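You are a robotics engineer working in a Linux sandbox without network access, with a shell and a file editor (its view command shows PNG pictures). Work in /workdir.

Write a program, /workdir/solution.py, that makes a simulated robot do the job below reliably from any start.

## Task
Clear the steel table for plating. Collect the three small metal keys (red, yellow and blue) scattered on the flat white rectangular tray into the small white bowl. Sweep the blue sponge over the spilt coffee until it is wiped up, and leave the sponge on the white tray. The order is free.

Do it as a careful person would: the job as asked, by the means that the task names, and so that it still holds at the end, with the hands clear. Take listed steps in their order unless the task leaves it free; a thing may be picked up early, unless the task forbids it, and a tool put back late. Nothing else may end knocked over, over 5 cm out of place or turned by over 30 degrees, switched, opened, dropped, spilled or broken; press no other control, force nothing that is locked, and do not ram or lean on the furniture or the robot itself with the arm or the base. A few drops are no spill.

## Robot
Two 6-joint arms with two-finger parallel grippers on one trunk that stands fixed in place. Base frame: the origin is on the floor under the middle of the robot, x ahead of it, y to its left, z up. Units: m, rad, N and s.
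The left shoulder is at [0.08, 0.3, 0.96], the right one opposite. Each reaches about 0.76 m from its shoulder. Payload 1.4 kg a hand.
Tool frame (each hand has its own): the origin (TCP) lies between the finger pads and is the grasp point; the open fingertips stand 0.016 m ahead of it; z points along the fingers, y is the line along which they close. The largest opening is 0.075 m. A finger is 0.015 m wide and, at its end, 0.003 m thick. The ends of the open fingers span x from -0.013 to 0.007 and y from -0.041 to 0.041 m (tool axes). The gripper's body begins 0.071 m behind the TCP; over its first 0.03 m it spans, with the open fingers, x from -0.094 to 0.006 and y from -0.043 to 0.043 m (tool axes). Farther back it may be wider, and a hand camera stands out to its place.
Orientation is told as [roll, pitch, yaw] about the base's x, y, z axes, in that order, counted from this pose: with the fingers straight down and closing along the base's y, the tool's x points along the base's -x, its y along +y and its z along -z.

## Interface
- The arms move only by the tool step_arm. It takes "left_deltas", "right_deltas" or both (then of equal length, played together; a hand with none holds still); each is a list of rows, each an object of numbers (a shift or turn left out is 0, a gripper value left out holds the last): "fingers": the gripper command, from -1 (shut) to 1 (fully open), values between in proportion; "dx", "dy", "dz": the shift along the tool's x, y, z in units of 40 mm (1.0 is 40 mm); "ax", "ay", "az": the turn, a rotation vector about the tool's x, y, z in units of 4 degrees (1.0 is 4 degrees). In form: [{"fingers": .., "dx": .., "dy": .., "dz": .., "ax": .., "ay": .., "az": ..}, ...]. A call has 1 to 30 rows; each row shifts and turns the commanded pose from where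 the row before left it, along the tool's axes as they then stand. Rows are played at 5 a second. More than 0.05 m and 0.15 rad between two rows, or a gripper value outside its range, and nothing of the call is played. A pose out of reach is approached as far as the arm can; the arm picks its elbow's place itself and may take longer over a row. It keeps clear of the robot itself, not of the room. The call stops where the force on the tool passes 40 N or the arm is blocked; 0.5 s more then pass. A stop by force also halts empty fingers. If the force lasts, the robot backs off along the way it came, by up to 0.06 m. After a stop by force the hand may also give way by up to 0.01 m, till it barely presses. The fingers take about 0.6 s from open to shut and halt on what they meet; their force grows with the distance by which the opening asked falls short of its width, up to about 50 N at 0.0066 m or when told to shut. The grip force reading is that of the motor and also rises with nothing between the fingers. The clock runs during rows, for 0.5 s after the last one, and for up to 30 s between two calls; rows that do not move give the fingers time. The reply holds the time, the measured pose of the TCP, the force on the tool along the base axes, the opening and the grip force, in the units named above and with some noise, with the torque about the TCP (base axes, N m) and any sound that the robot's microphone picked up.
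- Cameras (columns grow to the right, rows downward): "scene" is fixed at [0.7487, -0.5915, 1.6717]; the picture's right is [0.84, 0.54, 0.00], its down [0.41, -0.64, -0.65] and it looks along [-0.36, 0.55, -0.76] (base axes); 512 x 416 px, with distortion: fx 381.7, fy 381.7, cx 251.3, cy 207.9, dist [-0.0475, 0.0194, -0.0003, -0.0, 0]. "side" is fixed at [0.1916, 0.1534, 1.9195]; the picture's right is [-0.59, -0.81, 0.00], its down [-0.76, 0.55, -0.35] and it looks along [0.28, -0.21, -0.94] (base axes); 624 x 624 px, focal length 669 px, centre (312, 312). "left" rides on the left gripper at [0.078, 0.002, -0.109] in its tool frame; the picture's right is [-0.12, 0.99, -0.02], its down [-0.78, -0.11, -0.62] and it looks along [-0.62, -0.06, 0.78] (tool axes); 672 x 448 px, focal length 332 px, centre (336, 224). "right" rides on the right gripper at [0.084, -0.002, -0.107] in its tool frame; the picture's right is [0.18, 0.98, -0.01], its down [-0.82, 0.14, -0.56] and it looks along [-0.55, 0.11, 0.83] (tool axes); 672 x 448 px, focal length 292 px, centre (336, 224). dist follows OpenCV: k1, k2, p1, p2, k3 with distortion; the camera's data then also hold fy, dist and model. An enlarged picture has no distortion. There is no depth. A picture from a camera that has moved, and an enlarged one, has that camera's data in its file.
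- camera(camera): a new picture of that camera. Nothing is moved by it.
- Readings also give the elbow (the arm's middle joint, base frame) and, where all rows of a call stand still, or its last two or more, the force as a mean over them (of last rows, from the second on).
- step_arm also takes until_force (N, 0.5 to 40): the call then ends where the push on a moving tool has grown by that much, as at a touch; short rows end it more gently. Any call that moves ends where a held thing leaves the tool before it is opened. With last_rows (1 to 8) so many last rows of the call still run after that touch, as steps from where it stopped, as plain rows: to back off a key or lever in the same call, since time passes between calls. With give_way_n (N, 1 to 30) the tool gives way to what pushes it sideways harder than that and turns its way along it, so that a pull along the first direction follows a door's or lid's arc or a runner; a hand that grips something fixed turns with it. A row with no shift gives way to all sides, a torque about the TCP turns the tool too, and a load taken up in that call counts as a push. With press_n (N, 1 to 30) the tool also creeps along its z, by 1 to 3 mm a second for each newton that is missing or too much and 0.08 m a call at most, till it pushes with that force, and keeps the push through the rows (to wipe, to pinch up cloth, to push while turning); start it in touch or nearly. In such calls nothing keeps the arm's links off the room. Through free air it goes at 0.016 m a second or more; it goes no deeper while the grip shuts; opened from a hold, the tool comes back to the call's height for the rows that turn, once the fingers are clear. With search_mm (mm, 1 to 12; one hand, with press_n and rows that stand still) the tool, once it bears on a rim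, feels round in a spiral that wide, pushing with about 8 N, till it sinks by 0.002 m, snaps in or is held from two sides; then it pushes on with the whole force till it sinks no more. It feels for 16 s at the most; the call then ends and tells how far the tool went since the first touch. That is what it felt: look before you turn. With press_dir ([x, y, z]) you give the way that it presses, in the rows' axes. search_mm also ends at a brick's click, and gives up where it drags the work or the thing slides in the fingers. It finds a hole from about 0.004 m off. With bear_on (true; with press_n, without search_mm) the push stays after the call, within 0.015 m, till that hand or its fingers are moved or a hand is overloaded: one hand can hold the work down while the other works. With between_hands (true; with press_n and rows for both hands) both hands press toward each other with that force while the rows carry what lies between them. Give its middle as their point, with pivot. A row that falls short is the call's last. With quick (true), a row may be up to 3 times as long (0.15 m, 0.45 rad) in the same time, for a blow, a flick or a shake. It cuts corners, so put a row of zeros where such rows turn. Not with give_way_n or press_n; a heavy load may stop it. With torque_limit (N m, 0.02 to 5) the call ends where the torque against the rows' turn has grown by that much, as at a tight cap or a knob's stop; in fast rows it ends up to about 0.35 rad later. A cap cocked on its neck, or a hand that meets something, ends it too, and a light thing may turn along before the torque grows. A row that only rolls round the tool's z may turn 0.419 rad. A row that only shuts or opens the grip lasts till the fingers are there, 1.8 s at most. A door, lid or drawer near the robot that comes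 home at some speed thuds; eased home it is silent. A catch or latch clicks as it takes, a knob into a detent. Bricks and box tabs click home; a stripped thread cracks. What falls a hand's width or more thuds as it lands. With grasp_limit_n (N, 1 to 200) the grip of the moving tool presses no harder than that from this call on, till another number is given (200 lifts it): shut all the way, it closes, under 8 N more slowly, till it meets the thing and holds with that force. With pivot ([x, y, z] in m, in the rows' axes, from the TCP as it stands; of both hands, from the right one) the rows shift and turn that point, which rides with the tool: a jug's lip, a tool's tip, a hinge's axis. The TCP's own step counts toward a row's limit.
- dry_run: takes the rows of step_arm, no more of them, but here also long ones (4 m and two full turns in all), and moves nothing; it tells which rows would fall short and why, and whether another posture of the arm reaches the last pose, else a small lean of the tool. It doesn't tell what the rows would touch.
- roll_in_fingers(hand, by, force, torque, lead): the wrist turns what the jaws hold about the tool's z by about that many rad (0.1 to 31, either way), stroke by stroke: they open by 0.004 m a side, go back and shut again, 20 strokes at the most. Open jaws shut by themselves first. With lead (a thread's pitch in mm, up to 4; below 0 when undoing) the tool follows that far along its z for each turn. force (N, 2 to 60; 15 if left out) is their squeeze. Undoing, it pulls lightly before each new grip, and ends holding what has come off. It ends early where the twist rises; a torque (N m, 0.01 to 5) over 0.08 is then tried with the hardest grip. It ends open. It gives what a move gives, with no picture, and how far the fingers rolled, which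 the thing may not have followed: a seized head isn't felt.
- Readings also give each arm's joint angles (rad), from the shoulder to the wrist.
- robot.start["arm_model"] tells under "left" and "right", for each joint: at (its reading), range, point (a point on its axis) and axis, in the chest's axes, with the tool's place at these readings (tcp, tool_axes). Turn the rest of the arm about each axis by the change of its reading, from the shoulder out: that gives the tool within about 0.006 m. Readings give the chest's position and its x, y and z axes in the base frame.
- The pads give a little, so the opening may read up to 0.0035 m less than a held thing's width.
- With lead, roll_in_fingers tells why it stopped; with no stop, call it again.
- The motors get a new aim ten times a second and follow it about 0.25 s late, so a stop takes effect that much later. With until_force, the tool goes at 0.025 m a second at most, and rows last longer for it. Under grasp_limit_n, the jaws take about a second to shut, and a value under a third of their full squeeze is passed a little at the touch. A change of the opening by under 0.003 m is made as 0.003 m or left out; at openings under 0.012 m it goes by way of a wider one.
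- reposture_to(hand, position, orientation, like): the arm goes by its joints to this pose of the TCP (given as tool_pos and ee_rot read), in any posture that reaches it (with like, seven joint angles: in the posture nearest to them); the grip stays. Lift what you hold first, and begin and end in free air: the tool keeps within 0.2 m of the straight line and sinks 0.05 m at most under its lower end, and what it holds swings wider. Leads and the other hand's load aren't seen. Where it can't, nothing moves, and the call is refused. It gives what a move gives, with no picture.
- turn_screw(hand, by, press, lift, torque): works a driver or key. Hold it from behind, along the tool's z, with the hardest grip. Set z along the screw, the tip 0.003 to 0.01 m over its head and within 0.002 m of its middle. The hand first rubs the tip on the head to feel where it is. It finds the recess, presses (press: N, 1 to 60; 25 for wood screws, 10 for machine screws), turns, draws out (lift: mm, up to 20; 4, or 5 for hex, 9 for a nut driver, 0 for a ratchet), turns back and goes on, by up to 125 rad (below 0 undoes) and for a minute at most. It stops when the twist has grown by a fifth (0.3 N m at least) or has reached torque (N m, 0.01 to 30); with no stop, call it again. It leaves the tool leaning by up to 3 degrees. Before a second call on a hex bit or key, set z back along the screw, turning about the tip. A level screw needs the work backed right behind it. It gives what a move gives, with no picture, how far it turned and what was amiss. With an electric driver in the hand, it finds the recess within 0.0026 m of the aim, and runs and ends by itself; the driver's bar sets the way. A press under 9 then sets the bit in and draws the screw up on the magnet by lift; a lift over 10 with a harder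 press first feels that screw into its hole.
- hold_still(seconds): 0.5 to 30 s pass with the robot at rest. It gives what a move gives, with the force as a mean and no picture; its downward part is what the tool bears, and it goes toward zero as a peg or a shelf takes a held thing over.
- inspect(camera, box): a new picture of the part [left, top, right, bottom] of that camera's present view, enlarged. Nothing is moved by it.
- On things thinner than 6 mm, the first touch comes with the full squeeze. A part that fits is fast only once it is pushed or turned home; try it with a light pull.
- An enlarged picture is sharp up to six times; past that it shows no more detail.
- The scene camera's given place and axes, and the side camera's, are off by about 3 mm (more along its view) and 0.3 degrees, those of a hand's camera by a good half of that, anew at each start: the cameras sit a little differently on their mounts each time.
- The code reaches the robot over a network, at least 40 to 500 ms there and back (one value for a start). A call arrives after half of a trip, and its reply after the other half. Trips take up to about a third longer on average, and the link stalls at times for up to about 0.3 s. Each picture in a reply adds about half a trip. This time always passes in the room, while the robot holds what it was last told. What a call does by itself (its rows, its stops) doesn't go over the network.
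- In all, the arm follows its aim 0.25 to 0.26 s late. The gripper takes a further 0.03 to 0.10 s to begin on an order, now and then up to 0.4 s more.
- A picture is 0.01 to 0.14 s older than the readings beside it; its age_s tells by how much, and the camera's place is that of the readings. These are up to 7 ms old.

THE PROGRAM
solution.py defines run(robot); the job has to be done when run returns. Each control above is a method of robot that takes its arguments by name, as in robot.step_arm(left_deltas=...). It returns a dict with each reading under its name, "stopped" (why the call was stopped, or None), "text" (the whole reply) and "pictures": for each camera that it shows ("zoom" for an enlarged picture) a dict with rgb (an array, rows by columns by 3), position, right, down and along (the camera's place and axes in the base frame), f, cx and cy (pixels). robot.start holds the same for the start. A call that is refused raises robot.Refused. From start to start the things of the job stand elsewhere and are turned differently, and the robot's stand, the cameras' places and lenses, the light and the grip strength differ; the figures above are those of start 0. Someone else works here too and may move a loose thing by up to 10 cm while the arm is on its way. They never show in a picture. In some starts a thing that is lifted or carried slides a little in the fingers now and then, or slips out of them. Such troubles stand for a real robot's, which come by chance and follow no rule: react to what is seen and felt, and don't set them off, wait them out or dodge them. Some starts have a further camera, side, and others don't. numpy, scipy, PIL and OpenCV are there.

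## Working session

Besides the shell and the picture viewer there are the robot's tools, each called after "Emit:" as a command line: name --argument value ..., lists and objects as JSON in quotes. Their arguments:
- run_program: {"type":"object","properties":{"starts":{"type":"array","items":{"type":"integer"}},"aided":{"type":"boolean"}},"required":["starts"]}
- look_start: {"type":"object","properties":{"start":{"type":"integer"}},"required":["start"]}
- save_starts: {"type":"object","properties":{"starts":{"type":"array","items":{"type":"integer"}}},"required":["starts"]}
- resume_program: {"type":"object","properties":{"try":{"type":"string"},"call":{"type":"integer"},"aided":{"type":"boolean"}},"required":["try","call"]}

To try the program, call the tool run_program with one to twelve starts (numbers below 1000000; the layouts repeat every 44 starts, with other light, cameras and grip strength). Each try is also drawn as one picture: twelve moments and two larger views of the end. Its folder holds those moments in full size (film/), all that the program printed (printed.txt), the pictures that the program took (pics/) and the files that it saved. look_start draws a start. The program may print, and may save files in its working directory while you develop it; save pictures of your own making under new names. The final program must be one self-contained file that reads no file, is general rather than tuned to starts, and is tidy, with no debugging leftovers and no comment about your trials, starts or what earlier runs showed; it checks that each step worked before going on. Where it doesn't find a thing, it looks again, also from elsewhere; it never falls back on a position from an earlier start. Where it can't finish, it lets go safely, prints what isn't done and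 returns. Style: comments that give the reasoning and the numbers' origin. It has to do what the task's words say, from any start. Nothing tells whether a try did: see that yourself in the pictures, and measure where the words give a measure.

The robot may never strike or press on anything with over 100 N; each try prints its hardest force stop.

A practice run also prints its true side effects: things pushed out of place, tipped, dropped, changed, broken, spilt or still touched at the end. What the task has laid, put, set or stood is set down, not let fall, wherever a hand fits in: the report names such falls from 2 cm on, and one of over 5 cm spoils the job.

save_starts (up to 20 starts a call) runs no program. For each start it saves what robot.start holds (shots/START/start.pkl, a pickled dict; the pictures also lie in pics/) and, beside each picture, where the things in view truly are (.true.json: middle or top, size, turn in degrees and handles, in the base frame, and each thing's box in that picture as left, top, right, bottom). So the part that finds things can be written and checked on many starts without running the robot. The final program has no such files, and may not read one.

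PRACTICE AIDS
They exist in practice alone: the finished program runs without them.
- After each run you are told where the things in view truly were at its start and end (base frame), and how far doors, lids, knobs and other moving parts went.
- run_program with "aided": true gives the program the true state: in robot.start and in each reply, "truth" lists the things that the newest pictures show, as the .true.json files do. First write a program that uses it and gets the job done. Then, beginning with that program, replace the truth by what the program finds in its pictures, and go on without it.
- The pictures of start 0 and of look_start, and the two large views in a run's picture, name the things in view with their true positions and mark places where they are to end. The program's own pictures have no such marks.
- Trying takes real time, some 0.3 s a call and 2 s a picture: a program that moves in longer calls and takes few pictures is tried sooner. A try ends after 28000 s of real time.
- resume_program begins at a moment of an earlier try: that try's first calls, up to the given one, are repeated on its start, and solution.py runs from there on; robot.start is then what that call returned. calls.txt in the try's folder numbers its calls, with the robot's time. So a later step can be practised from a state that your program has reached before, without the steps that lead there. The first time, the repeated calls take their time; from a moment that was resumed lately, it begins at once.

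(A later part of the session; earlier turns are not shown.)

```bash
cd /workdir && cat src/p6*.py src/p4*.py
```

```text
# ------------------------------------------------------------------ planning

# The middle of the pads at the height of a key, in tool axes.
PAD = np.array([-0.001, 0, 0.013])
# Ways to take a key, each also mirrored: a cost, the middle of the grip, the closing
# line's angle to the blade in degrees, and the width that the open fingers must clear.
# Across the head is best. Askew, corner to corner, lengthwise or by the blade serve
# where the rim or a neighbour is near, or the stretched arm can't turn its hand.
KEY_GRIPS = [(0.0, (0, 0), 90, 0.028), (0.2, (0.01, 0), 90, 0.028), (0.3, (-0.01, 0), 90, 0.028),
             (0.3, (0, 0), 78, 0.032), (0.7, (0, 0), 66, 0.038), (1.4, (0, 0), 56, 0.045),
             (1.8, (0, 0), 32, 0.052), (2.0, (0.038, 0), 90, 0.013), (2.6, (0, 0.006), 18, 0.051),
             (2.8, (0.04, 0), 70, 0.02), (3.0, (0.052, 0), 90, 0.013),
             (3.8, (0.04, 0.003), 90, 0.013), (4.0, (0, 0.012), 0, 0.045)]
KEY_GRIPS = [(cost, np.array([x, side * y, 0]), side * rad(angle), width)
             for cost, (x, y), angle, width in KEY_GRIPS
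             for side in ((1, -1) if y or angle != 90 else (1,))]
# The room that is needed and the room that is ample: the fingertips land within 2 mm
# of their aim, the bulk of the hand within 6 mm.
TIP_ROOM, BULK_ROOM = (0.002, 0.007), (0.006, 0.025)


def toll(room, needed, ample):
    return np.where(room < needed, np.inf, 4 * ramp(room, ample, needed)**2)


class Choice:
    """The cheapest of the tool poses offered to it that the arm reaches without a bump."""

    def __init__(self, arm, touched):
        self.arm, self.world, self.touched = arm, arm.world, touched
        self.cost, self.pose, self.gap, self.label = np.inf, None, None, None

    def offer(self, p, R, cost, gap, load=None, label=None, further=lambda some: 0):
        """`load` holds points, in tool axes, that must keep clear like the fingertips.

        The poses are examined from the cheapest on, and only while they can still win;
        `further` gives more costs for those with the given indices.
        """
        q, reached = self.world.motors(self.arm.hand, p, R)
        # A wrist near its middle and an elbow not stretched leave room to correct.
        cost = (cost + 0.3 * q[:, 4]**2 + 0.25 * q[:, 5]**2 + ramp(q[:, 2], 0.5, 0.25)
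                + self.lowness(p, R, gap))
        order = np.flatnonzero(reached)[np.argsort(cost[reached])][:4000]
        for first in range(0, len(order), 40):
            some = order[first:first + 40]
            if cost[some[0]] >= self.cost:
                break
            total = cost[some] + self.crowding(p[some], R[some], gap, load) + further(some)
            if total.min() < self.cost:
                best = some[total.argmin()]
                self.cost, self.pose = total.min(), (p[best], R[best])
                self.gap, self.label = gap, label
        return self

    def lowness(self, p, R, gap):
        """The cost of the hand's body or camera coming near the table."""
        corners = np.vstack(self.world.hand_parts(self.arm.hand, gap)[4:])
        height = p[:, 2] + (R[:, 2] @ corners.T).min(1) - self.world.table
        return toll(height, *BULK_ROOM) + ramp(height, CROSSING, 0)

    def crowding(self, p, R, gap, load=None):
        """The cost of the hand or its load coming near other things."""
        parts = self.world.hand_parts(self.arm.hand, gap)
        fine = [filled(part, 0.007) for part in parts[:2]] + ([] if load is None else [load])
        fine += [filled(part, 0.014) for part in parts[2:4]]
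        bulk = [filled(part, 0.025) for part in parts[4:]]
        return sum(toll(self.world.clearance(placed(np.vstack(points), p, R), self.touched), *room)
                   for points, room in ((fine, TIP_ROOM), (bulk, BULK_ROOM)))

    def motors(self):
        if self.pose is None:
            raise Trouble(f"the {self.arm.hand} hand has no free pose for the {self.touched}")
        return self.world.motors(self.arm.hand, *self.pose)[0]


def standing_on(spots, hands):
    """The places of the TCP at which the pads are over these spots and the tips touch them."""
    lowest = placed(finger(1, 0, [0]) - PAD, np.zeros(3), hands)[..., 2:].min(-2)
    return spots - hands @ PAD - UP * lowest


def key_grasp(arm, key, tilt, failures):
    """The best grasp of a key, with the fingertips on the floor that it lies on."""
    choice = Choice(arm, key)
    p, R = arm.world.pose(key)
    for index, (cost, middle, angle, width) in enumerate(KEY_GRIPS):
        side, tilts = combinations([-1, 1], rad(np.arange(5, 53, 2.5)))
        hands = attitude(heading_of(R[:, 0]) + angle + side * np.pi / 2, tilts)
        places = standing_on(arm.world.floor(p + R @ middle), hands)
        cost = cost + 1.5 * failures.count((key, index)) + ((tilts - tilt) / rad(25))**2
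        if middle[0] > HEAD[0] / 2:
            # The fingers' lower edge, 34 degrees off their axis, shouldn't rest on the head.
            over_head = (middle[0] - HEAD[0] / 2) / np.tan(tilts + rad(34))
            cost += 5 * ((hands[..., 2] @ R[:, 0] > 0) & (over_head < HEAD[2]))
        for margin, risk in ((0.007, 0.0), (0.004, 1.0)):
            # Nothing else may stand where the fingertips close.
            swept = np.vstack([filled(finger(side, width + margin * k, [0, 1]), 0.007)
                               for side in (-1, 1) for k in (-1, 0.5)])
            choice.offer(places, hands, cost + risk, width + 2 * margin, swept, (key, index))
    return choice


def taking_cost(arm, key, spots, yaws):
    """Roughly what key_grasp would cost with the key at each of these places; 12 at most."""
    choice, costs = Choice(arm, key), []
    out, tilts = arm.radial(spots)[1], rad(np.arange(20, 48, 2.5))
    for cost, middle, angle, width in KEY_GRIPS:
        if not middle.any():
            heading = out + wrap(yaws + angle + np.pi / 2 - out, np.pi)
            hands = attitude(heading[:, None], tilts)
            # 5 mm of reach are kept in hand, as the key won't come to lie just there.
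            places = standing_on((spots + 0.005 * level(out))[:, None], hands)
            reached = arm.world.motors(arm.hand, places, hands)[1]
            hands = attitude(heading, tilts[reached.argmax(1)])
            grasps = standing_on(spots, hands), hands, width + 0.014
            cost += choice.lowness(*grasps) + choice.crowding(*grasps)
            costs.append(np.where(reached.any(1), cost, np.inf))
    return np.minimum(np.min(costs, 0), 12)


def remoteness(arm, spots):
    """The cost of a place's distance: from 0.55 m on, the hand can turn less and less."""
    return 22 * ramp(arm.radial(spots)[0], 0.55, 0.75)**2


def key_rake(arm, key):
    """The shut fingertips just behind a key's head; the label is the shift that rakes it in.

    Rolled so that its camera clears the table, the hand reaches 6 cm farther than to grasp.
    """
    world, choice = arm.world, Choice(arm, key)
    p, R = world.floor(world.place(key)), world.upright(key)[1]
    out, outline = arm.radial(p)[1], placed(world.shapes[key].points, p, R)
    tips = np.vstack([filled(finger(side, 0, [0, 1]), 0.004) for side in (-1, 1)])
    behind, heading, tilt, roll = combinations(np.arange(0.012, 0.043, 0.003), rad([-15, 0, 15]),
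                                               rad(np.r_[10, 18, 26:63:3]), rad([-85, 0, 85]))
    hands = attitude(out + heading, tilt) @ about(2, roll)
    for askew in rad([0, -20, 20, -40, 40, -60, 60, -90, 90, -135, 135, 180]):
        shifts = -np.outer(np.arange(0.01, 0.101, 0.01), level(out + askew))
        room = world.clearance(outline + shifts[:, None], key)
        costs = (length(shifts) / 0.025 + toll(room, 0.001, 0.02) + remoteness(arm, p + shifts)
                 + taking_cost(arm, key, p + shifts, world[key][5]))
        # The key may have to come clear of a neighbour first, but it can't pass through one.
        costs[np.cumsum((room < 0.001) & (length(shifts) > HEAD[1])) > 0] = np.inf
        if 0.3 * costs.min() >= choice.cost:
            continue
        shift = shifts[costs.argmin()]
        # It is enough that the sloping fingers hook over the upper half of the head's edge.
        spots = p + 0.004 * UP + np.outer(behind, level(out + askew))
        places = standing_on(spots, hands)
        apart = world.shapes[key].distance((placed(tips, places, hands) - p) @ R).min(1)
        fits = (apart > 0) & (apart < 0.005) & world.motors(arm.hand, places + shift, hands)[1]
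        # Fingers that begin beyond the rim would rake in the tray as well.
        fits &= world.beyond("tray", spots) * world.beyond("tray", p + shift) > 0
        cost = 0.3 * costs.min() + abs(askew) + (tilt / rad(40))**2 + 2 * ramp(apart, 0.003, 0)
        choice.offer(places, hands, np.where(fits, cost, np.inf), 0.0, label=shift,
                     further=lambda some: choice.crowding(places[some] + shift, hands[some], 0.0))
    return choice


def sponge_grasp(arm, tilt):
    """Across the sponge's width, with the fingertips 10 mm over its underside."""
    p, R = arm.world.pose("sponge")
    side, tilts, back = combinations([0, np.pi], rad(np.arange(15, 51, 2.5)), [0, 0.012, 0.024])
    heading = heading_of(R[:, 0]) + side
    hands = attitude(heading, tilts)
    places = p + UP * 0.015 - level(heading) * back[:, None] - hands @ PAD * UP
    # A grip 4 mm behind the middle carries the sponge as far as a degree more of tilt.
    cost = ((tilts + rad(back / 0.004) - tilt) / rad(6))**2 + (back / 0.016)**2
    return Choice(arm, "sponge").offer(places, hands, cost, OPEN)


def bowl_release(arm, key, grip, gap, pile):
    """The key as low, central and level in the bowl as reach and room allow."""
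    bowl = arm.world.place("bowl")
    out = arm.radial(bowl)[1]
    heading, tilt, lean, short, rise = combinations(
        rad(np.arange(-60, 61, 20)), rad(np.r_[5:55:5, 55:71:3]), rad(np.arange(-60, 61, 15)),
        np.arange(-0.016, 0.033, 0.008), [0, 0.005, 0.01, 0.016, 0.022, 0.027, 0.031, 0.035])
    hands = attitude(out + heading, tilt, lean)
    # A level key fits from 22 mm up, and each key in the bowl adds its thickness. The first
    # comes to rest at 16 mm, so even from the greatest height it sinks by less than 5 cm.
    height = np.minimum(0.028 + 0.007 * pile + rise, 0.063 + 0.003 * pile)
    middle = grip[0] + grip[1] @ KEY_MIDDLE
    places = bowl + UP * height[:, None] - level(out) * short[:, None] - hands @ middle
    slant = np.arccos(np.clip((hands @ grip[1])[:, 2, 2], -1, 1))
    cost = (rise / 0.003 + 5 * ramp(height, 0.045, 0.055) + (short / 0.014)**2
            + (slant / rad(22))**2)
    # The key's ends may just touch the bowl, so it counts as a tenth smaller.
    load = placed(KEY_MIDDLE + 0.9 * (arm.world.shapes[key].points - KEY_MIDDLE), *grip)
    return Choice(arm, key).offer(places, hands, cost, gap, load)


def tray_release(arm, name, grip, gap, taker=None):
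    """A thing flat on the tray: near its middle, or where the arm `taker` gets at it well."""
    world, shape = arm.world, arm.world.shapes[name]
    x, y, yaw, pitch = combinations(np.arange(-0.07, 0.071, 0.01), np.arange(-0.1, 0.101, 0.01),
                                    rad(np.arange(0, 360, 15)), rad([0, 8]))
    spots = placed(np.stack([x, y, 0 * x + TRAY_FLOOR], 1), *world.pose("tray"))
    hands = about(2, yaw) @ grip[1].T @ about(1, -pitch)
    corners = np.vstack([c + r * np.sign(c - c.mean(0)) for c, r in shape.parts])
    outline = placed(corners, spots, hands @ grip[1])
    spots[:, 2] += spots[:, 2] - outline[..., 2].min(1)
    room = -world.beyond("tray", outline).max(1)
    cost = toll(room, 0.008, 0.03) + pitch / rad(4)
    cost += remoteness(taker, spots) if taker else np.hypot(x, y) / 0.05
    return Choice(arm, name).offer(
        spots - hands @ grip[0], hands, cost, gap, placed(shape.points, *grip),
        further=lambda some: taking_cost(taker, name, spots[some], yaw[some]) if taker else 0)


# -------------------------------------------------------------------- moving

OPEN = 0.075
# Hand and load cross the table this high: over the bowl and the stacked plates
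# (65 mm), with room for the arm's sag.
CROSSING = 0.08
# The sponge has only the tray's rim to cross, so it stays low and can't fall far.
SPONGE_CROSSING = 0.04
FAST, SLOW = 0.028, 0.008  # metres a row: 0.14 m/s in free air, 0.04 m/s near things
# Friction stops the tool up to this far short of its goal. The soft arm presses with
# about 0.7 N for each millimetre more that it is sent into something.
FRICTION = 0.008


class Arm:
    """Drives one arm along paths of motor angles, which it sends as rows of step_arm."""

    def __init__(self, robot, world, hand):
        self.robot, self.world, self.hand = robot, world, hand
        self.kinematics = world.kinematics[hand]
        self.gap, self.goal, self.trim = world.gap[hand], world.joints[hand], np.zeros(6)
        self.sent = self.goal  # the motor angles of the last row played
        self.source = None  # the motor angles at which it picked up its load
        # At home the hand is drawn in and up from where it began, clear of the table.
        swing = self.goal[0]
        self.home = self.kinematics.joints(self.kinematics.foot + 0.24 * level(swing) + 0.06 * UP,
                                           attitude(swing, rad(10)))

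    def pose(self, q=None):
        return self.world.tool(self.hand, q)

    def radial(self, p):
        """The distance and the heading of a place from this arm's foot."""
        d = p - self.kinematics.foot
        return length(d[..., :2]), heading_of(d)

    def tilt_for(self, p):
        """The least tilt of the hand with which it reaches a place."""
        tilts = rad(np.arange(0, 76))
        reached = self.world.motors(self.hand, p, attitude(self.radial(p)[1], tilts))[1]
        return tilts[reached].min(initial=tilts[-1])

    def holds(self):
        """Whether the load is still there: the fingers squeeze, yet aren't shut."""
        return (self.hand in self.world.load and self.world.gap[self.hand] > 0.002
                and self.world.squeeze[self.hand] > 2.5)

    def has_sponge(self):
        return self.hand in self.world.load and self.world.load[self.hand][0] == "sponge"

    def row(self, start, end, gap):
        shift, R = within(self.kinematics.pose(start), self.kinematics.pose(end))
        values = [*(shift / 0.04), *(turn_vector(R) / rad(4)), np.clip(2 * gap / OPEN - 1, -1, 1)]
        return dict(zip(("dx", "dy", "dz", "ax", "ay", "az", "fingers"),
                        np.round(values, 7).tolist()))

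    def play(self, path, gaps):
        """One row for each set of motor angles; any stop but a false alarm is a Trouble."""
        path = np.clip(path, self.kinematics.low, self.kinematics.high)
        self.world.reset((self.hand, "play"), 0.8 * self.world[self.hand, "play"], PLAY)
        done = 0
        while done < len(path):
            part = path[done:done + 30]
            rows = list(map(self.row, [self.sent, *part], part, gaps[done:]))
            reply = self.robot.step_arm(**{self.hand + "_deltas": rows})
            self.world.read(reply)
            why = reply["stopped"] or "".join(name for name in reply if "out of reach" in name)
            if not why:
                done, self.sent = done + len(part), part[-1]
                continue
            # After a stop the robot takes the measured pose as the commanded one.
            self.sent = self.world.joints[self.hand]
            if "left the tool" not in why or not self.holds():
                self.goal, self.trim = self.sent, np.zeros(6)
                raise Trouble(f"the {self.hand} arm {why}")
            # A sponge that gives in the grip is taken for lost.
            done += max(length(part - self.sent).argmin(), 1)

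    def go(self, *goals, pace=FAST, rest=1):
        """Move through sets of motor angles, then `rest` rows for the arm to catch up."""
        path, self.goal = [self.sent], goals[-1]
        for aim in goals + self.trim:
            way = length(difference(self.pose(aim), self.pose(path[-1])).reshape(2, 3))
            # A turn counts by how far it swings the wrist, 0.25 m from the TCP.
            count = int(max(way[0], 0.25 * way[1], 0.2 * np.abs(aim - path[-1]).max()) / pace)
            path += list(np.linspace(path[-1], aim, count + 2)[1:])
        path = path[1:] + path[-1:] * rest
        self.play(path, [self.gap] * len(path))

    def set_gap(self, gap):
        """Work the fingers by 8 mm a row: at full speed they flick light things away."""
        now, self.gap = self.world.gap[self.hand], min(gap, OPEN)
        gaps = np.linspace(now, self.gap, int(abs(self.gap - now) / 0.008) + 2)[1:]
        self.play([self.goal + self.trim] * len(gaps), gaps)

    def lag(self):
        """From the goal to where the TCP has got."""
        return self.pose()[0] - self.pose(self.goal)[0]

    def settle(self, across=0.0015, height=0.005, tries=4):
        """Friction leaves the joints short of their goal: aim past it by what is missing."""
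        for _ in range(tries):
            if length(self.lag()[:2]) < across and abs(self.lag()[2]) < height:
                break
            self.trim = np.clip(self.trim + self.goal - self.world.joints[self.hand], -0.04, 0.04)
            self.go(self.goal, rest=0)

    def touch_down(self, goal):
        """Sink until something bears the hand, and tell how far over the goal that is."""
        depth, height = 0.003, np.inf
        for _ in range(3):
            self.go(self.raised(goal, -depth), pace=SLOW)
            before, height = height, self.pose()[0][2] - self.pose(goal)[0][2]
            if height < 0.0025 or height > before - 0.001:
                break
            depth = min(depth + height + 0.002, 2 * FRICTION)
        return height

    def ease(self):
        """After a touch, take back most of the push."""
        here = self.world.joints[self.hand]
        self.goal, self.trim = here, 0.35 * (self.goal + self.trim - here)

    def raised(self, q, height):
        """The TCP straight up by `height`; a stretched arm has to tilt the hand for that."""
        p, R = self.pose(q)
        R = turn(np.outer(rad(np.arange(0, 30, 0.5)), np.cross(level(q[0]), UP))) @ R
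        options, reached = self.world.motors(self.hand, p + UP * height, R, 0.02)
        by_shoulder = q - np.eye(6)[1] * height / self.radial(p)[0]
        return options[reached][0] if reached.any() else by_shoulder

    def lowest(self, q=None):
        """The height over the table of the lowest point of the hand and its load."""
        points = self.world.hand_parts(self.hand, self.world.gap[self.hand])
        if self.hand in self.world.load:
            name, grip = self.world.load[self.hand]
            points.append(placed(SHAPES[name].points, *grip))
        return placed(np.vstack(points), *self.pose(q))[:, 2].min() - self.world.table

    def above(self, q):
        height = SPONGE_CROSSING if self.has_sponge() else CROSSING
        for _ in range(3):
            missing = height - self.lowest(q)
            if missing < 0.002:
                break
            q = self.raised(q, missing)
        return q

    def between(self, low, high):
        """Motor angles every 25 mm on the straight way up from one set toward another."""
        rise = self.pose(high)[0][2] - self.pose(low)[0][2]
        return [self.raised(low, h) for h in np.arange(0.025, rise - 0.01, 0.025)]

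    def lift(self):
        top = self.above(self.goal)
        self.go(*self.between(self.goal, top), top, pace=2 * SLOW)

    def lower(self, goal, pace):
        self.go(*self.between(goal, self.goal)[::-1], goal, pace=pace)

    def travel(self, goal):
        """Up, across and, if the goal lies lower, down to it."""
        count = int(np.abs(goal - self.goal).max() / 0.2) + 2
        across = [self.above(q) for q in np.linspace(self.goal, goal, count)]
        self.goal, self.trim = self.goal + self.trim, np.zeros(6)
        self.go(*self.between(self.goal, across[0]), *across,
                *self.between(goal, across[-1])[::-1], goal)

    def go_home(self):
        """Out of the way. A load could slip out, so it is kept over the table."""
        if self.holds():
            self.travel(self.above(self.source))
        elif self.goal is not self.home:
            self.travel(self.home)

    def view_of(self, p):
        """Motor angles at which the hand's camera looks down on a place, past the fingers."""
        heading = self.radial(p)[1]
        for short in np.arange(0.06, 0.6, 0.01):
            tcp = np.r_[(p - short * level(heading))[:2], self.world.table + 0.11]
            tilt = max(self.tilt_for(tcp), rad(12))
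            if tilt < rad(35):
                break
        q, reached = self.world.motors(self.hand, tcp, attitude(heading, tilt))
        return q if reached else self.home


class Arms(dict):
    """The two arms, by hand."""

    def nearest(self, p):
        return min(self.values(), key=lambda arm: arm.radial(p)[0])

    def use(self, arm):
        """One arm works at a time, or none; the other waits at home."""
        for other in self.values():
            if other is not arm:
                other.go_home()
        return arm
```

```bash
cd /workdir && cat src/p7*.py
```

```text
# ------------------------------------------------------------------- the job

SPONGE_GAP = 0.04  # squeezes the sponge with 7 to 10 N
RAKING = 13  # a key that would cost more than this to carry is raked nearer first


class Job:
    """Keys first, so that the tray is free for the sponge afterwards."""

    def __init__(self, robot):
        # An outline that can't be fitted spoils only its step, like a failed move.
        self.troubles = (Trouble, robot.Refused, np.linalg.LinAlgError, cv2.error)
        self.world = World(robot.start)
        self.arms = Arms({hand: Arm(robot, self.world, hand) for hand in HANDS})
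        self.eyes = Eyes(robot, self.world, self.arms)
        self.collected, self.given_up = set(), set()
        self.passed_on, self.raked = [], []  # keys, once for each time
        self.failures = []  # pairs of a key and the grip that failed on it
        self.early_views, self.stain, self.coffee = [], None, None
        self.wiped = self.sponge_left = False

    def attempt(self, step):
        try:
            step()
        except self.troubles as trouble:
            print(f"Setback: {trouble}.")
            self.clear_hands()

    def persist(self, step, done, tries):
        for _ in range(tries):
            if not done():
                self.attempt(step)
        return done()

    def clear_hands(self):
        """Set down what a hand still holds, open it and take it home."""
        for arm in sorted(self.arms.values(), key=lambda arm: arm.goal is arm.home):
            for step in (self.set_on_tray, self.put_back, self.withdraw, self.withdraw):
                try:
                    if arm.holds() or step == self.withdraw:
                        step(arm)
                except self.troubles as trouble:
                    print(f"While clearing the hands: {trouble}.")

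    def withdraw(self, arm):
        if self.world.load.pop(arm.hand, None):
            arm.set_gap(self.world.gap[arm.hand] + 0.03)
        arm.go_home()

    # -- finding

    def survey(self):
        world, eyes = self.world, self.eyes
        middle = np.array([0.35, 0, world.table])  # of what the arms reach
        if "tray" not in world.standing:
            # The tray is faint in a whole picture, so a key leads to it.
            key = next((key for key in KEYS[::-1] if eyes.hunt(key, middle, 0.7)), None)
            if not (key and eyes.hunt("tray", world.place(key), 0.15)
                    or eyes.hunt("tray", middle, 0.6)):
                raise Trouble("the tray isn't to be seen")
            world.standing.discard(key)
        tray = world.place("tray")
        for picture in eyes.enlarged(tray, 0.16):
            for key in KEYS:
                if key not in world.standing:
                    world.put(key, tray, 0)
                world.see(picture, key, 0.16)
        if "bowl" not in world.standing:
            eyes.hunt("bowl", tray, 0.45)
        if "sponge" in world.standing or eyes.hunt("sponge", middle, 0.75):
            # The coffee is pictured now, before anything can come to cover it.
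            self.early_views = list(eyes.enlarged(world.place("sponge"), 0.2))

    def need(self, name):
        """Make sure of a thing's place, hunting for it if it has gone from there."""
        if name in self.world.standing and self.eyes.check(name):
            return
        if not self.eyes.hunt(name, self.world.place("tray"), 0.55):
            raise Trouble(f"the {name} isn't to be seen")

    def locate_keys(self, keys):
        """Find out for each key whether it is in the bowl, lies elsewhere, or is lost."""
        world, eyes = self.world, self.eyes
        self.arms.use(None)
        self.need("bowl")
        pictures = list(eyes.enlarged(world.place("bowl"), 0.1))
        # A key is on the tray or on its way from there; once in the bowl, it stays near it.
        on_its_way = (2 * world.place("tray") + world.place("bowl")) / 3, 0.35
        for key in keys:
            seen, before = any(eyes.in_bowl(key, view) for view in pictures), key in self.collected
            region = (world.place("bowl"), 0.2) if before else on_its_way
            if not (seen and before) and eyes.hunt(key, *region):
                inside = world.beyond("bowl", world.place(key)) < -0.02
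            elif seen or before:
                inside = True  # it is nowhere else, and the later keys may cover it
            else:
                inside = eyes.in_bowl(key, eyes.from_above(world.place("bowl")))
            self.collected.discard(key)
            if inside:
                self.collected.add(key)
                world.standing.discard(key)
            elif key not in world.standing:
                self.given_up.add(key)

    # -- picking up and setting down

    def approach(self, arm, name, plan, hover):
        """Bring the hand to `hover` over its grasp of a thing, by its own camera.

        The thing may be moved at any time, so the last picture is taken from just
        above it and has to agree with the plan. Gives the plan and the grasp's angles.
        """
        world = self.world

        def look():
            near = [other for other in (*KEYS, "tray", "bowl") if other in world.standing - {name}
                    and length(world.place(other) - world.place(name)) < 0.2]
            picture = self.eyes.take(arm.hand)
            seen = [world.see(picture, thing) for thing in (name, *near)][0]
            # From low down, a finger or a rim may hide too much of the outline for a match.
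            if not (seen or self.eyes.check(name)) and world.gone(picture, name):
                world.standing.discard(name)
                raise Trouble(f"the {name} is not where it was")

        arm.gap = max(arm.gap, 0.04)  # shut fingers hide what lies ahead
        arm.travel(arm.view_of(world.place(name)))
        # Without this a thing moved meanwhile would be taken for an error of the arm.
        self.eyes.check(name)
        look()
        for _ in range(4):
            choice = plan()
            goal, grasp = choice.motors(), within(world.upright(name), choice.pose)
            arm.gap = max(choice.gap, 0.02)
            arm.travel(arm.raised(goal, hover))
            look()
            aim = carried(world.upright(name), grasp)
            goal, reached = world.motors(arm.hand, *aim, spare=0.0)
            shift, twist = length(difference(aim, choice.pose).reshape(2, 3))
            if reached and shift < 0.012 and twist < rad(10):
                arm.gap = choice.gap
                arm.go(arm.raised(goal, hover - 0.004), pace=SLOW, rest=0)
                arm.settle()
                return choice, goal
        raise Trouble(f"the hand doesn't get over the {name}")

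    def grip(self, arm, name, *gaps):
        """Shut the fingers to each gap in turn, until they hold the thing."""
        world = self.world
        world.load[arm.hand] = name, within(arm.pose(), world.upright(name))
        world.standing.discard(name)
        arm.source = world.joints[arm.hand]
        for gap in gaps:
            arm.set_gap(gap)
            if arm.holds():
                return
        raise Trouble(f"the fingers missed the {name}")

    def check_load(self, arm):
        if not arm.holds():
            raise Trouble(f"the {self.world.load[arm.hand][0]} has slipped out")

    def release_gap(self, arm):
        return OPEN if arm.has_sponge() else self.world.gap[arm.hand] + 0.012

    def let_go(self, arm):
        self.check_load(arm)
        arm.ease()
        arm.set_gap(self.release_gap(arm))
        name, grip = self.world.load.pop(arm.hand)
        p, R = carried(arm.pose(), grip)
        self.world.put(name, p, heading_of(R[:, 0]))
        arm.lift()

    def carry_over(self, arm, target, plan):
        """Carry the load over its place in the bowl or on the tray, until that stays put."""
        for _ in range(5):
            before = self.world.place(target)
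            arm.travel(arm.above(plan().motors()))
            self.check_load(arm)
            if not (self.eyes.look(arm.hand, target) or self.eyes.check(target)):
                arm.go_home()
                self.need(target)
                arm.travel(arm.above(plan().motors()))
            if length(self.world.place(target) - before) < 0.012:
                return plan().motors()
        raise Trouble(f"the {target} keeps moving")

    def set_on_tray(self, arm, taker=None):
        name, grip = self.world.load[arm.hand]
        plan = functools.partial(tray_release, arm, name, grip, self.release_gap(arm), taker)
        self.set_down(arm, self.carry_over(arm, "tray", plan))

    def put_back(self, arm):
        self.set_down(arm, arm.source)

    def set_down(self, arm, goal):
        name = self.world.load[arm.hand][0]
        arm.travel(arm.raised(goal, 0.015))
        arm.touch_down(goal)
        self.let_go(arm)
        if not self.eyes.look(arm.hand, name):
            self.eyes.check(name)

    # -- keys

    def keys_left(self):
        return [key for key in KEYS if key not in self.collected | self.given_up]

    def tries_at(self, key):
        return sum(name == key for name, _ in self.failures)

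    def move_a_key(self):
        unknown = [key for key in self.keys_left() if key not in self.world.standing]
        if unknown or "bowl" not in self.world.standing:
            self.locate_keys(unknown)
        pairs = list(itertools.product(self.arms.values(), self.keys_left()))
        options = [option for arm, key in pairs for option in self.ways_to_carry(arm, key)]
        if all(cost > RAKING for cost, _ in options):
            options += [(RAKING + key_rake(arm, key).cost + 3 * self.raked.count(key),
                         functools.partial(self.rake_key, arm, key))
                        for arm, key in pairs if self.raked.count(key) < 3]
        cost, action = min(options, key=lambda option: option[0], default=(np.inf, None))
        if cost == np.inf:
            self.given_up.update(self.keys_left())
        else:
            action()

    def ways_to_carry(self, arm, key):
        """Pairs of a cost and an action: into the bowl, or to the arm that is nearer to it."""
        bowl, pile = self.world.place("bowl"), len(self.collected)
        nearer = self.arms.nearest(bowl)
        for last in {arm.hand, nearer.hand if self.passed_on.count(key) < 2 else arm.hand}:
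            taker = None if last == arm.hand else self.arms[last]
            # The key is to stay about level, so the grasp has the tilt that its goal calls for.
            tilt = rad(42) if taker else np.clip(arm.tilt_for(bowl), *rad([20, 40]))
            plan = functools.partial(key_grasp, arm, key, tilt, self.failures)
            grasp = plan()
            if grasp.pose:
                grip = within(grasp.pose, self.world.upright(key))
                release = bowl_release(self.arms[last], key, grip, grasp.gap, pile)
                # What the bowl's distance costs anyway is no reason to handle the key more.
                cost = 0.4 * (release.cost - remoteness(nearer, bowl))
                if taker:
                    cost = (min(cost, 8) + 2 + 12 * self.passed_on.count(key)
                            + tray_release(arm, key, grip, grasp.gap, taker).cost)
                yield (grasp.cost + cost + 3 * self.tries_at(key),
                       functools.partial(self.carry_key, arm, key, plan, taker))

    def carry_key(self, arm, key, plan, taker):
        choice, goal = self.approach(self.arms.use(arm), key, plan, 0.022)
        self.failures.append(choice.label)
        self.pick_key(arm, key, choice, goal)
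        if taker:
            self.passed_on.append(key)
            self.set_on_tray(arm, taker)
        else:
            self.put_in_bowl(arm, key)
        self.failures.pop()

    def pick_key(self, arm, key, choice, goal):
        world = self.world
        # A rim or a key's head would stop the fingers 7 mm or more over the floor. If that
        # isn't the first trouble with this key, it may be lying on top of that very thing.
        if arm.touch_down(goal) > (0.0055 if self.tries_at(key) == 1 else 0.012):
            raise Trouble(f"a finger came down on something beside the {key}")
        arm.ease()
        self.grip(arm, key, 0.0)
        _, middle, angle, width = KEY_GRIPS[choice.label[1]]
        if world.gap[arm.hand] < 0.5 * min(width, world.shapes[key].width) - 0.004:
            arm.set_gap(choice.gap)
            raise Trouble(f"the fingers hold something too thin for the {key}")
        if world.gap[arm.hand] < HEAD[0] + 0.003:
            # Unless it is held corner to corner, the key has turned square to the fingers.
            p, R = world.load[arm.hand][1]
            across = world.gap[arm.hand] < HEAD[:2].mean()
            square = R @ about(2, wrap(angle - across * np.pi / 2, np.pi))
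            world.load[arm.hand] = key, (p + (R - square) @ middle, square)
        arm.go(arm.raised(arm.goal, 0.025), pace=SLOW, rest=0)
        self.check_load(arm)

    def put_in_bowl(self, arm, key):
        world, eyes = self.world, self.eyes
        plan = functools.partial(bowl_release, arm, *world.load[arm.hand], self.release_gap(arm),
                                 len(self.collected))
        goal = self.carry_over(arm, "bowl", plan)
        arm.go(arm.above(goal), rest=0)
        arm.lower(goal, 1.5 * SLOW)
        arm.settle(0.006, 0.004, tries=1)
        self.let_go(arm)
        near = eyes.take(arm.hand)
        world.see(near, "bowl")
        pictures = itertools.chain([near], eyes.enlarged(world.place("bowl"), 0.1))
        if any(eyes.in_bowl(key, world.aim(picture)) for picture in pictures):
            self.collected.add(key)

    def rake_key(self, arm, key):
        world = self.world
        self.raked.append(key)
        choice, goal = self.approach(self.arms.use(arm), key, lambda: key_rake(arm, key), 0.022)
        p, R = arm.pose(goal)
        # The fingers have 6 mm to go to the key. A light push keeps them on the floor.
        line = np.linspace(p, p + choice.label + (0.006 + FRICTION) * unit(choice.label), 6)
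        path, reached = world.motors(arm.hand, line - 1.5 * FRICTION * UP, R, spare=0.0)
        arm.touch_down(goal)
        arm.go(arm.goal, *path[reached], pace=SLOW)
        self.failures = [failure for failure in self.failures if failure[0] != key]
        arm.ease()
        arm.lift()
        arm.go_home()
        self.eyes.check("tray")
        if not self.eyes.check(key):
            world.standing.discard(key)

    # -- coffee

    def find_coffee(self):
        """The largest brown patch near the sponge that the hand's camera confirms."""
        world = self.world

        def candidates(picture, centre, radius):
            if picture.camera not in HANDS:
                picture.p, picture.R = world.camera_pose(picture.camera)
            found = [stain for stain in stains(picture, np.r_[centre[:2], world.table], radius)
                     if all(world.beyond(name, stain.mean(0)) > 0
                            for name in world.standing & {"tray", "bowl"})]
            return sorted(found, key=len, reverse=True)

        near = self.eyes.from_above(world.place("sponge"))
        self.eyes.check("sponge")
        world.see(near, "sponge")
        for picture in itertools.chain(self.early_views, [near], self.eyes.overviews()):
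            for stain in candidates(picture, world.place("sponge"), 0.35)[:2]:
                for again in candidates(self.eyes.from_above(stain.mean(0)), stain.mean(0), 0.09):
                    if length(again.mean(0) - stain.mean(0)) < 0.035:
                        return np.vstack([stain, again])
                if length(stain.mean(0) - world.place("sponge")) < 0.1:
                    return stain  # the sponge has been laid on it
        raise Trouble("the coffee isn't to be seen")

    def sponge_plan(self, arm):
        """The sponge stays flat, so its grasp has the tilt for the farthest place it goes to."""
        places = [(self.world.place("tray"), -0.03)]
        if not self.wiped:
            places.append((self.coffee.mean(0), 0.03))
        tilt = max(arm.tilt_for(p + farther * level(arm.radial(p)[1]) + 0.03 * UP)
                   for p, farther in places)
        return sponge_grasp(arm, np.clip(tilt + rad(3), *rad([25, 60])))

    def pick_sponge(self, arm):
        goal = self.approach(arm, "sponge", functools.partial(self.sponge_plan, arm), 0.038)[1]
        arm.lower(goal, SLOW)
        arm.settle(0.004, 0.003, tries=1)
        if arm.lag()[2] > 0.008:
            raise Trouble("a finger came down on the sponge")
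        self.grip(arm, "sponge", SPONGE_GAP, SPONGE_GAP / 2)  # on its side it is half as wide
        arm.lift()

    def scrub(self, arm):
        """Sweep the sponge over the coffee in ovals, pressing with a few newtons."""
        world, grip = self.world, self.world.load[arm.hand][1]
        centre = np.r_[(self.coffee.min(0) + self.coffee.max(0))[:2] / 2, world.table]
        axes = about(2, arm.radial(centre)[1])
        hand = about(2, -heading_of(grip[1].T[:, 2])) @ axes @ grip[1].T
        # Each point of the sweep is moved to the nearest one in reach and clear of the tray.
        x, y = combinations(*[np.arange(-0.06, 0.061, 0.004)] * 2)
        spots = placed(np.stack([x, y, 0 * x], 1), centre, axes)
        outline = placed(world.shapes["sponge"].points, spots, hand @ grip[1])
        pressed = spots - UP * (FRICTION + 0.006) - hand @ grip[0]
        q, free = world.motors(arm.hand, pressed, hand, 0.03)
        free &= world.clearance(outline, "sponge") > 0.003
        if not free.any():
            raise Trouble("the coffee is out of reach")
        angle = np.arange(0, 2.51, 1 / 14) * 2 * np.pi
        size = np.minimum(angle / np.pi, 1)
        # Each sweep takes up most of what is left, so several leave no film.
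        for way in (1, -1, 1, -1, 1):
            path = [q[free][np.hypot(x[free] - 0.03 * u, y[free] - 0.04 * v).argmin()]
                    for u, v in zip(size * np.cos(angle), way * size * np.sin(angle))]
            arm.travel(arm.raised(path[0], 0.03))
            self.check_load(arm)
            arm.go(path[0], pace=SLOW, rest=0)
            arm.go(*path, pace=0.025, rest=0)
        arm.lift()
        self.check_load(arm)

    def coffee_left(self):
        """What is still seen of the coffee; two cameras must agree, as one may see a reflection."""
        centre = self.stain.mean(0)
        pictures = [*self.eyes.enlarged(centre, 0.1), self.eyes.from_above(centre)]
        left = [traces(picture, self.stain) for picture in pictures]
        left = sorted((points for points in left if points is not None), key=len)
        if not left:
            raise Trouble("the wiped place isn't to be seen")
        return left[-2:][0]

    def wipe(self):
        world = self.world
        self.arms.use(None)
        self.need("sponge")
        self.need("tray")
        if self.stain is None:
            self.stain = self.coffee = self.find_coffee()
        arm = self.arms.nearest(self.stain.mean(0))
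        if self.wiped:
            arm = min(self.arms.values(), key=lambda arm: self.sponge_plan(arm).cost)
        self.sponge_left = False
        self.pick_sponge(self.arms.use(arm))
        if not self.wiped:
            self.scrub(arm)
        self.set_on_tray(arm)
        self.check_sponge()
        if not self.wiped:
            self.coffee = self.coffee_left()
            self.wiped = not len(self.coffee)

    def check_sponge(self):
        self.arms.use(None)
        self.need("sponge")
        self.eyes.check("tray")
        outline = placed(self.world.shapes["sponge"].points, *self.world.pose("sponge"))
        self.sponge_left = self.world.beyond("tray", outline).max() < 0

    # -- the whole

    def review(self):
        """With the hands clear: is everything still as it was left?"""
        self.given_up.clear()
        self.locate_keys(KEYS)
        self.check_sponge()

    def undone(self):
        return ([f"the {key} is not in the bowl" for key in KEYS if key not in self.collected]
                + ["the coffee is not wiped up"] * (not self.wiped)
                + ["the sponge is not on the tray"] * (not self.sponge_left))

    def do(self):
        for _ in range(2):
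            if not self.undone():
                break
            if self.persist(self.survey, lambda: "tray" in self.world.standing, 2):
                self.persist(self.move_a_key, lambda: not self.keys_left(), 14)
                self.persist(self.wipe, lambda: self.wiped and self.sponge_left, 4)
                self.attempt(self.review)
        self.clear_hands()
        print("Not done: " + "; ".join(self.undone()) + "." if self.undone() else "Done.")


def run(robot):
    Job(robot).do()
```

```bash
cd /workdir && cat dev/ed.py && python - <<'EOF'
import sys; sys.path.insert(0,'dev')
from ed import sub
EOF
cat dev/fake.py | head -80
```

```text
import re
def sub(f,a,b):
    p='/workdir/src/'+f; import glob; p=glob.glob(p+'*')[0]; s=open(p).read(); assert s.count(a)==1,(f,a,s.count(a)); open(p,'w').write(s.replace(a,b))
def between(f,a,z,b):
    p='/workdir/src/'+f; import glob; p=glob.glob(p+'*')[0]; s=open(p).read(); assert s.count(a)==1,(f,a,s.count(a)); i=s.index(a); j=s.index(z,i) if z else len(s); open(p,'w').write(s[:i]+b+s[j:])
# offline dry run with ideal arm and truth instead of pictures: checks the planners on all saved layouts
from t1 import *
import sol, traceback
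class Fake:
    class Refused(Exception): pass
    def __init__(s,st):
        s.start=st; s.P={h:tool_reading(st,h) for h in HANDS}; s.g={h:.075 for h in HANDS}; s.rows=0; s.calls=0
    def step_arm(s,**kw):
        (k,rows),=kw.items(); h=k[:-7]; assert 1<=len(rows)<=30; s.rows+=len(rows); s.calls+=1
        for r in rows:
            d=np.array([r['dx'],r['dy'],r['dz']])*.04; a=rad(4)*np.array([r['ax'],r['ay'],r['az']]); assert length(d)<.05 and length(a)<.15,(d*1e3,a*1e3,rows.index(r),len(rows))
            s.P[h]=carried(s.P[h],(d,turn(a))); s.g[h]=(r['fingers']+1)/2*.075
        o={'stopped':None}
        for h in HANDS:
            p,R=s.P[h]; w=s.job.world; ld=w.load.get(h)
            pts=np.vstack(w.hand_parts(h,.03)[:2]+([placed(SHAPES[ld[0]].points,*ld[1])] if ld else []))
            if p[0]>.33 or p[1]>.4: p=p+UP*max(0,w.floor(p)[2]-placed(pts,p,R)[:,2].min())
            o[h+'_tool_pos']=p; o[h+'_ee_rot']=Rotation.from_matrix(R@about(1,np.pi)).as_euler('xyz')
            wd=0 if not ld else .04 if ld[0]=='sponge' else s.width
            o[h+'_finger_gap']=max(s.g[h],wd); o[h+'_finger_force']=10*(s.g[h]<=wd+1e-4)
        return o
for s0 in (list(map(int,sys.argv[1:])) or starts()):
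    s=s0%1000; st,T=load(s); F=Fake(st); J=F.job=Job(F); w=J.world; t0=time.process_time(); o=[]
    w.reset('table',true(T,'tray')[0][2],[.001])
    for n in ['tray']+list(NAMES): w.put(n,*true(T,n)); w.standing.add(n)
    def look(h,*n): w.standing.update(n); return list(n)
    J.eyes.look=look; J.eyes.hunt=lambda n,*a:bool(look(0,n)); J.eyes.check=lambda n:True; J.eyes.in_bowl=lambda k,p:w.beyond('bowl',w.place(k))<0; w.see=lambda *a:True; w.gone=lambda *a:False; w.aim=lambda p:p; J.eyes.take=lambda c:None; J.eyes.enlarged=lambda *a:[None]
    p,R=w.pose('sponge'); J.stain=J.coffee=placed(np.array([[.09,-.05,0],[.15,.02,0]]),p,R); J.coffee_left=lambda:[]
    ap=J.approach
    def approach(arm,n,*a):
        c,g=ap(arm,n,*a)
        if isinstance(c.label,np.ndarray): w[n][:2]+=c.label[:2]; o.append('%s%s RAKE %.0f c%.1f|'%(arm.hand[0].upper(),n[0],length(c.label)*1e3,c.cost)); return c,g
        o.append('%s%s g%s c%.1f t%.0f'%(arm.hand[0].upper(),n[0],c.label[1] if c.label else '',c.cost,np.degrees(np.arccos(-c.pose[1][2,2]))))
        if c.label: wd=KEY_GRIPS[c.label[1]][3]; F.width=.01 if wd<.025 else .028 if abs(KEY_GRIPS[c.label[1]][2])>.9 else wd
        return c,g
    J.approach=approach; lg=J.let_go
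    def let_go(arm):
        n,g=w.load[arm.hand]; p,R=carried(arm.pose(),g); d=p+R@KEY_MIDDLE-w.place('bowl')
        o.append('>B %.0f,%.0f,s%.0f|'%(length(d[:2])*1e3,d[2]*1e3,np.degrees(np.arccos(min(1,R[2,2])))) if length(d)<.1 else '>T %.0f|'%(-1e3*w.beyond('tray',placed(SHAPES[n].points,p,R)).max())); lg(arm)
    J.let_go=let_go; sol.print=lambda *a:o.append(' '.join(a)) if a[0]!='Done.' else 0
    for a in J.arms.values(): a.go_home()
    if s0>=1000:
        rng=np.random.default_rng(s0); n=KEYS[rng.integers(3)]
        for _ in range(200):
            d=level(rng.uniform(0,7))*rng.uniform(.05,.1); pts=placed(SHAPES[n].points,*w.pose(n))+d
            if w.clearance(pts[None],n)[0]>0.001 and w.beyond('tray',pts).max()<0: w[n][:2]+=d[:2]; break
    if s0>=100000:
        import pickle; x=[x for x in pickle.load(open('/tmp/m1.pkl','rb'))+pickle.load(open('/tmp/m2.pkl','rb')) if x[0]==s and np.isinf(x[3])][s0//1000-100]; w.put(n,*true(T,n)); w[x[1]][:]=x[2]
    J.do(); print(s0,*o,'%.0fs+%.0f'%(F.rows*.2+F.calls*.8,time.process_time()-t0))
```

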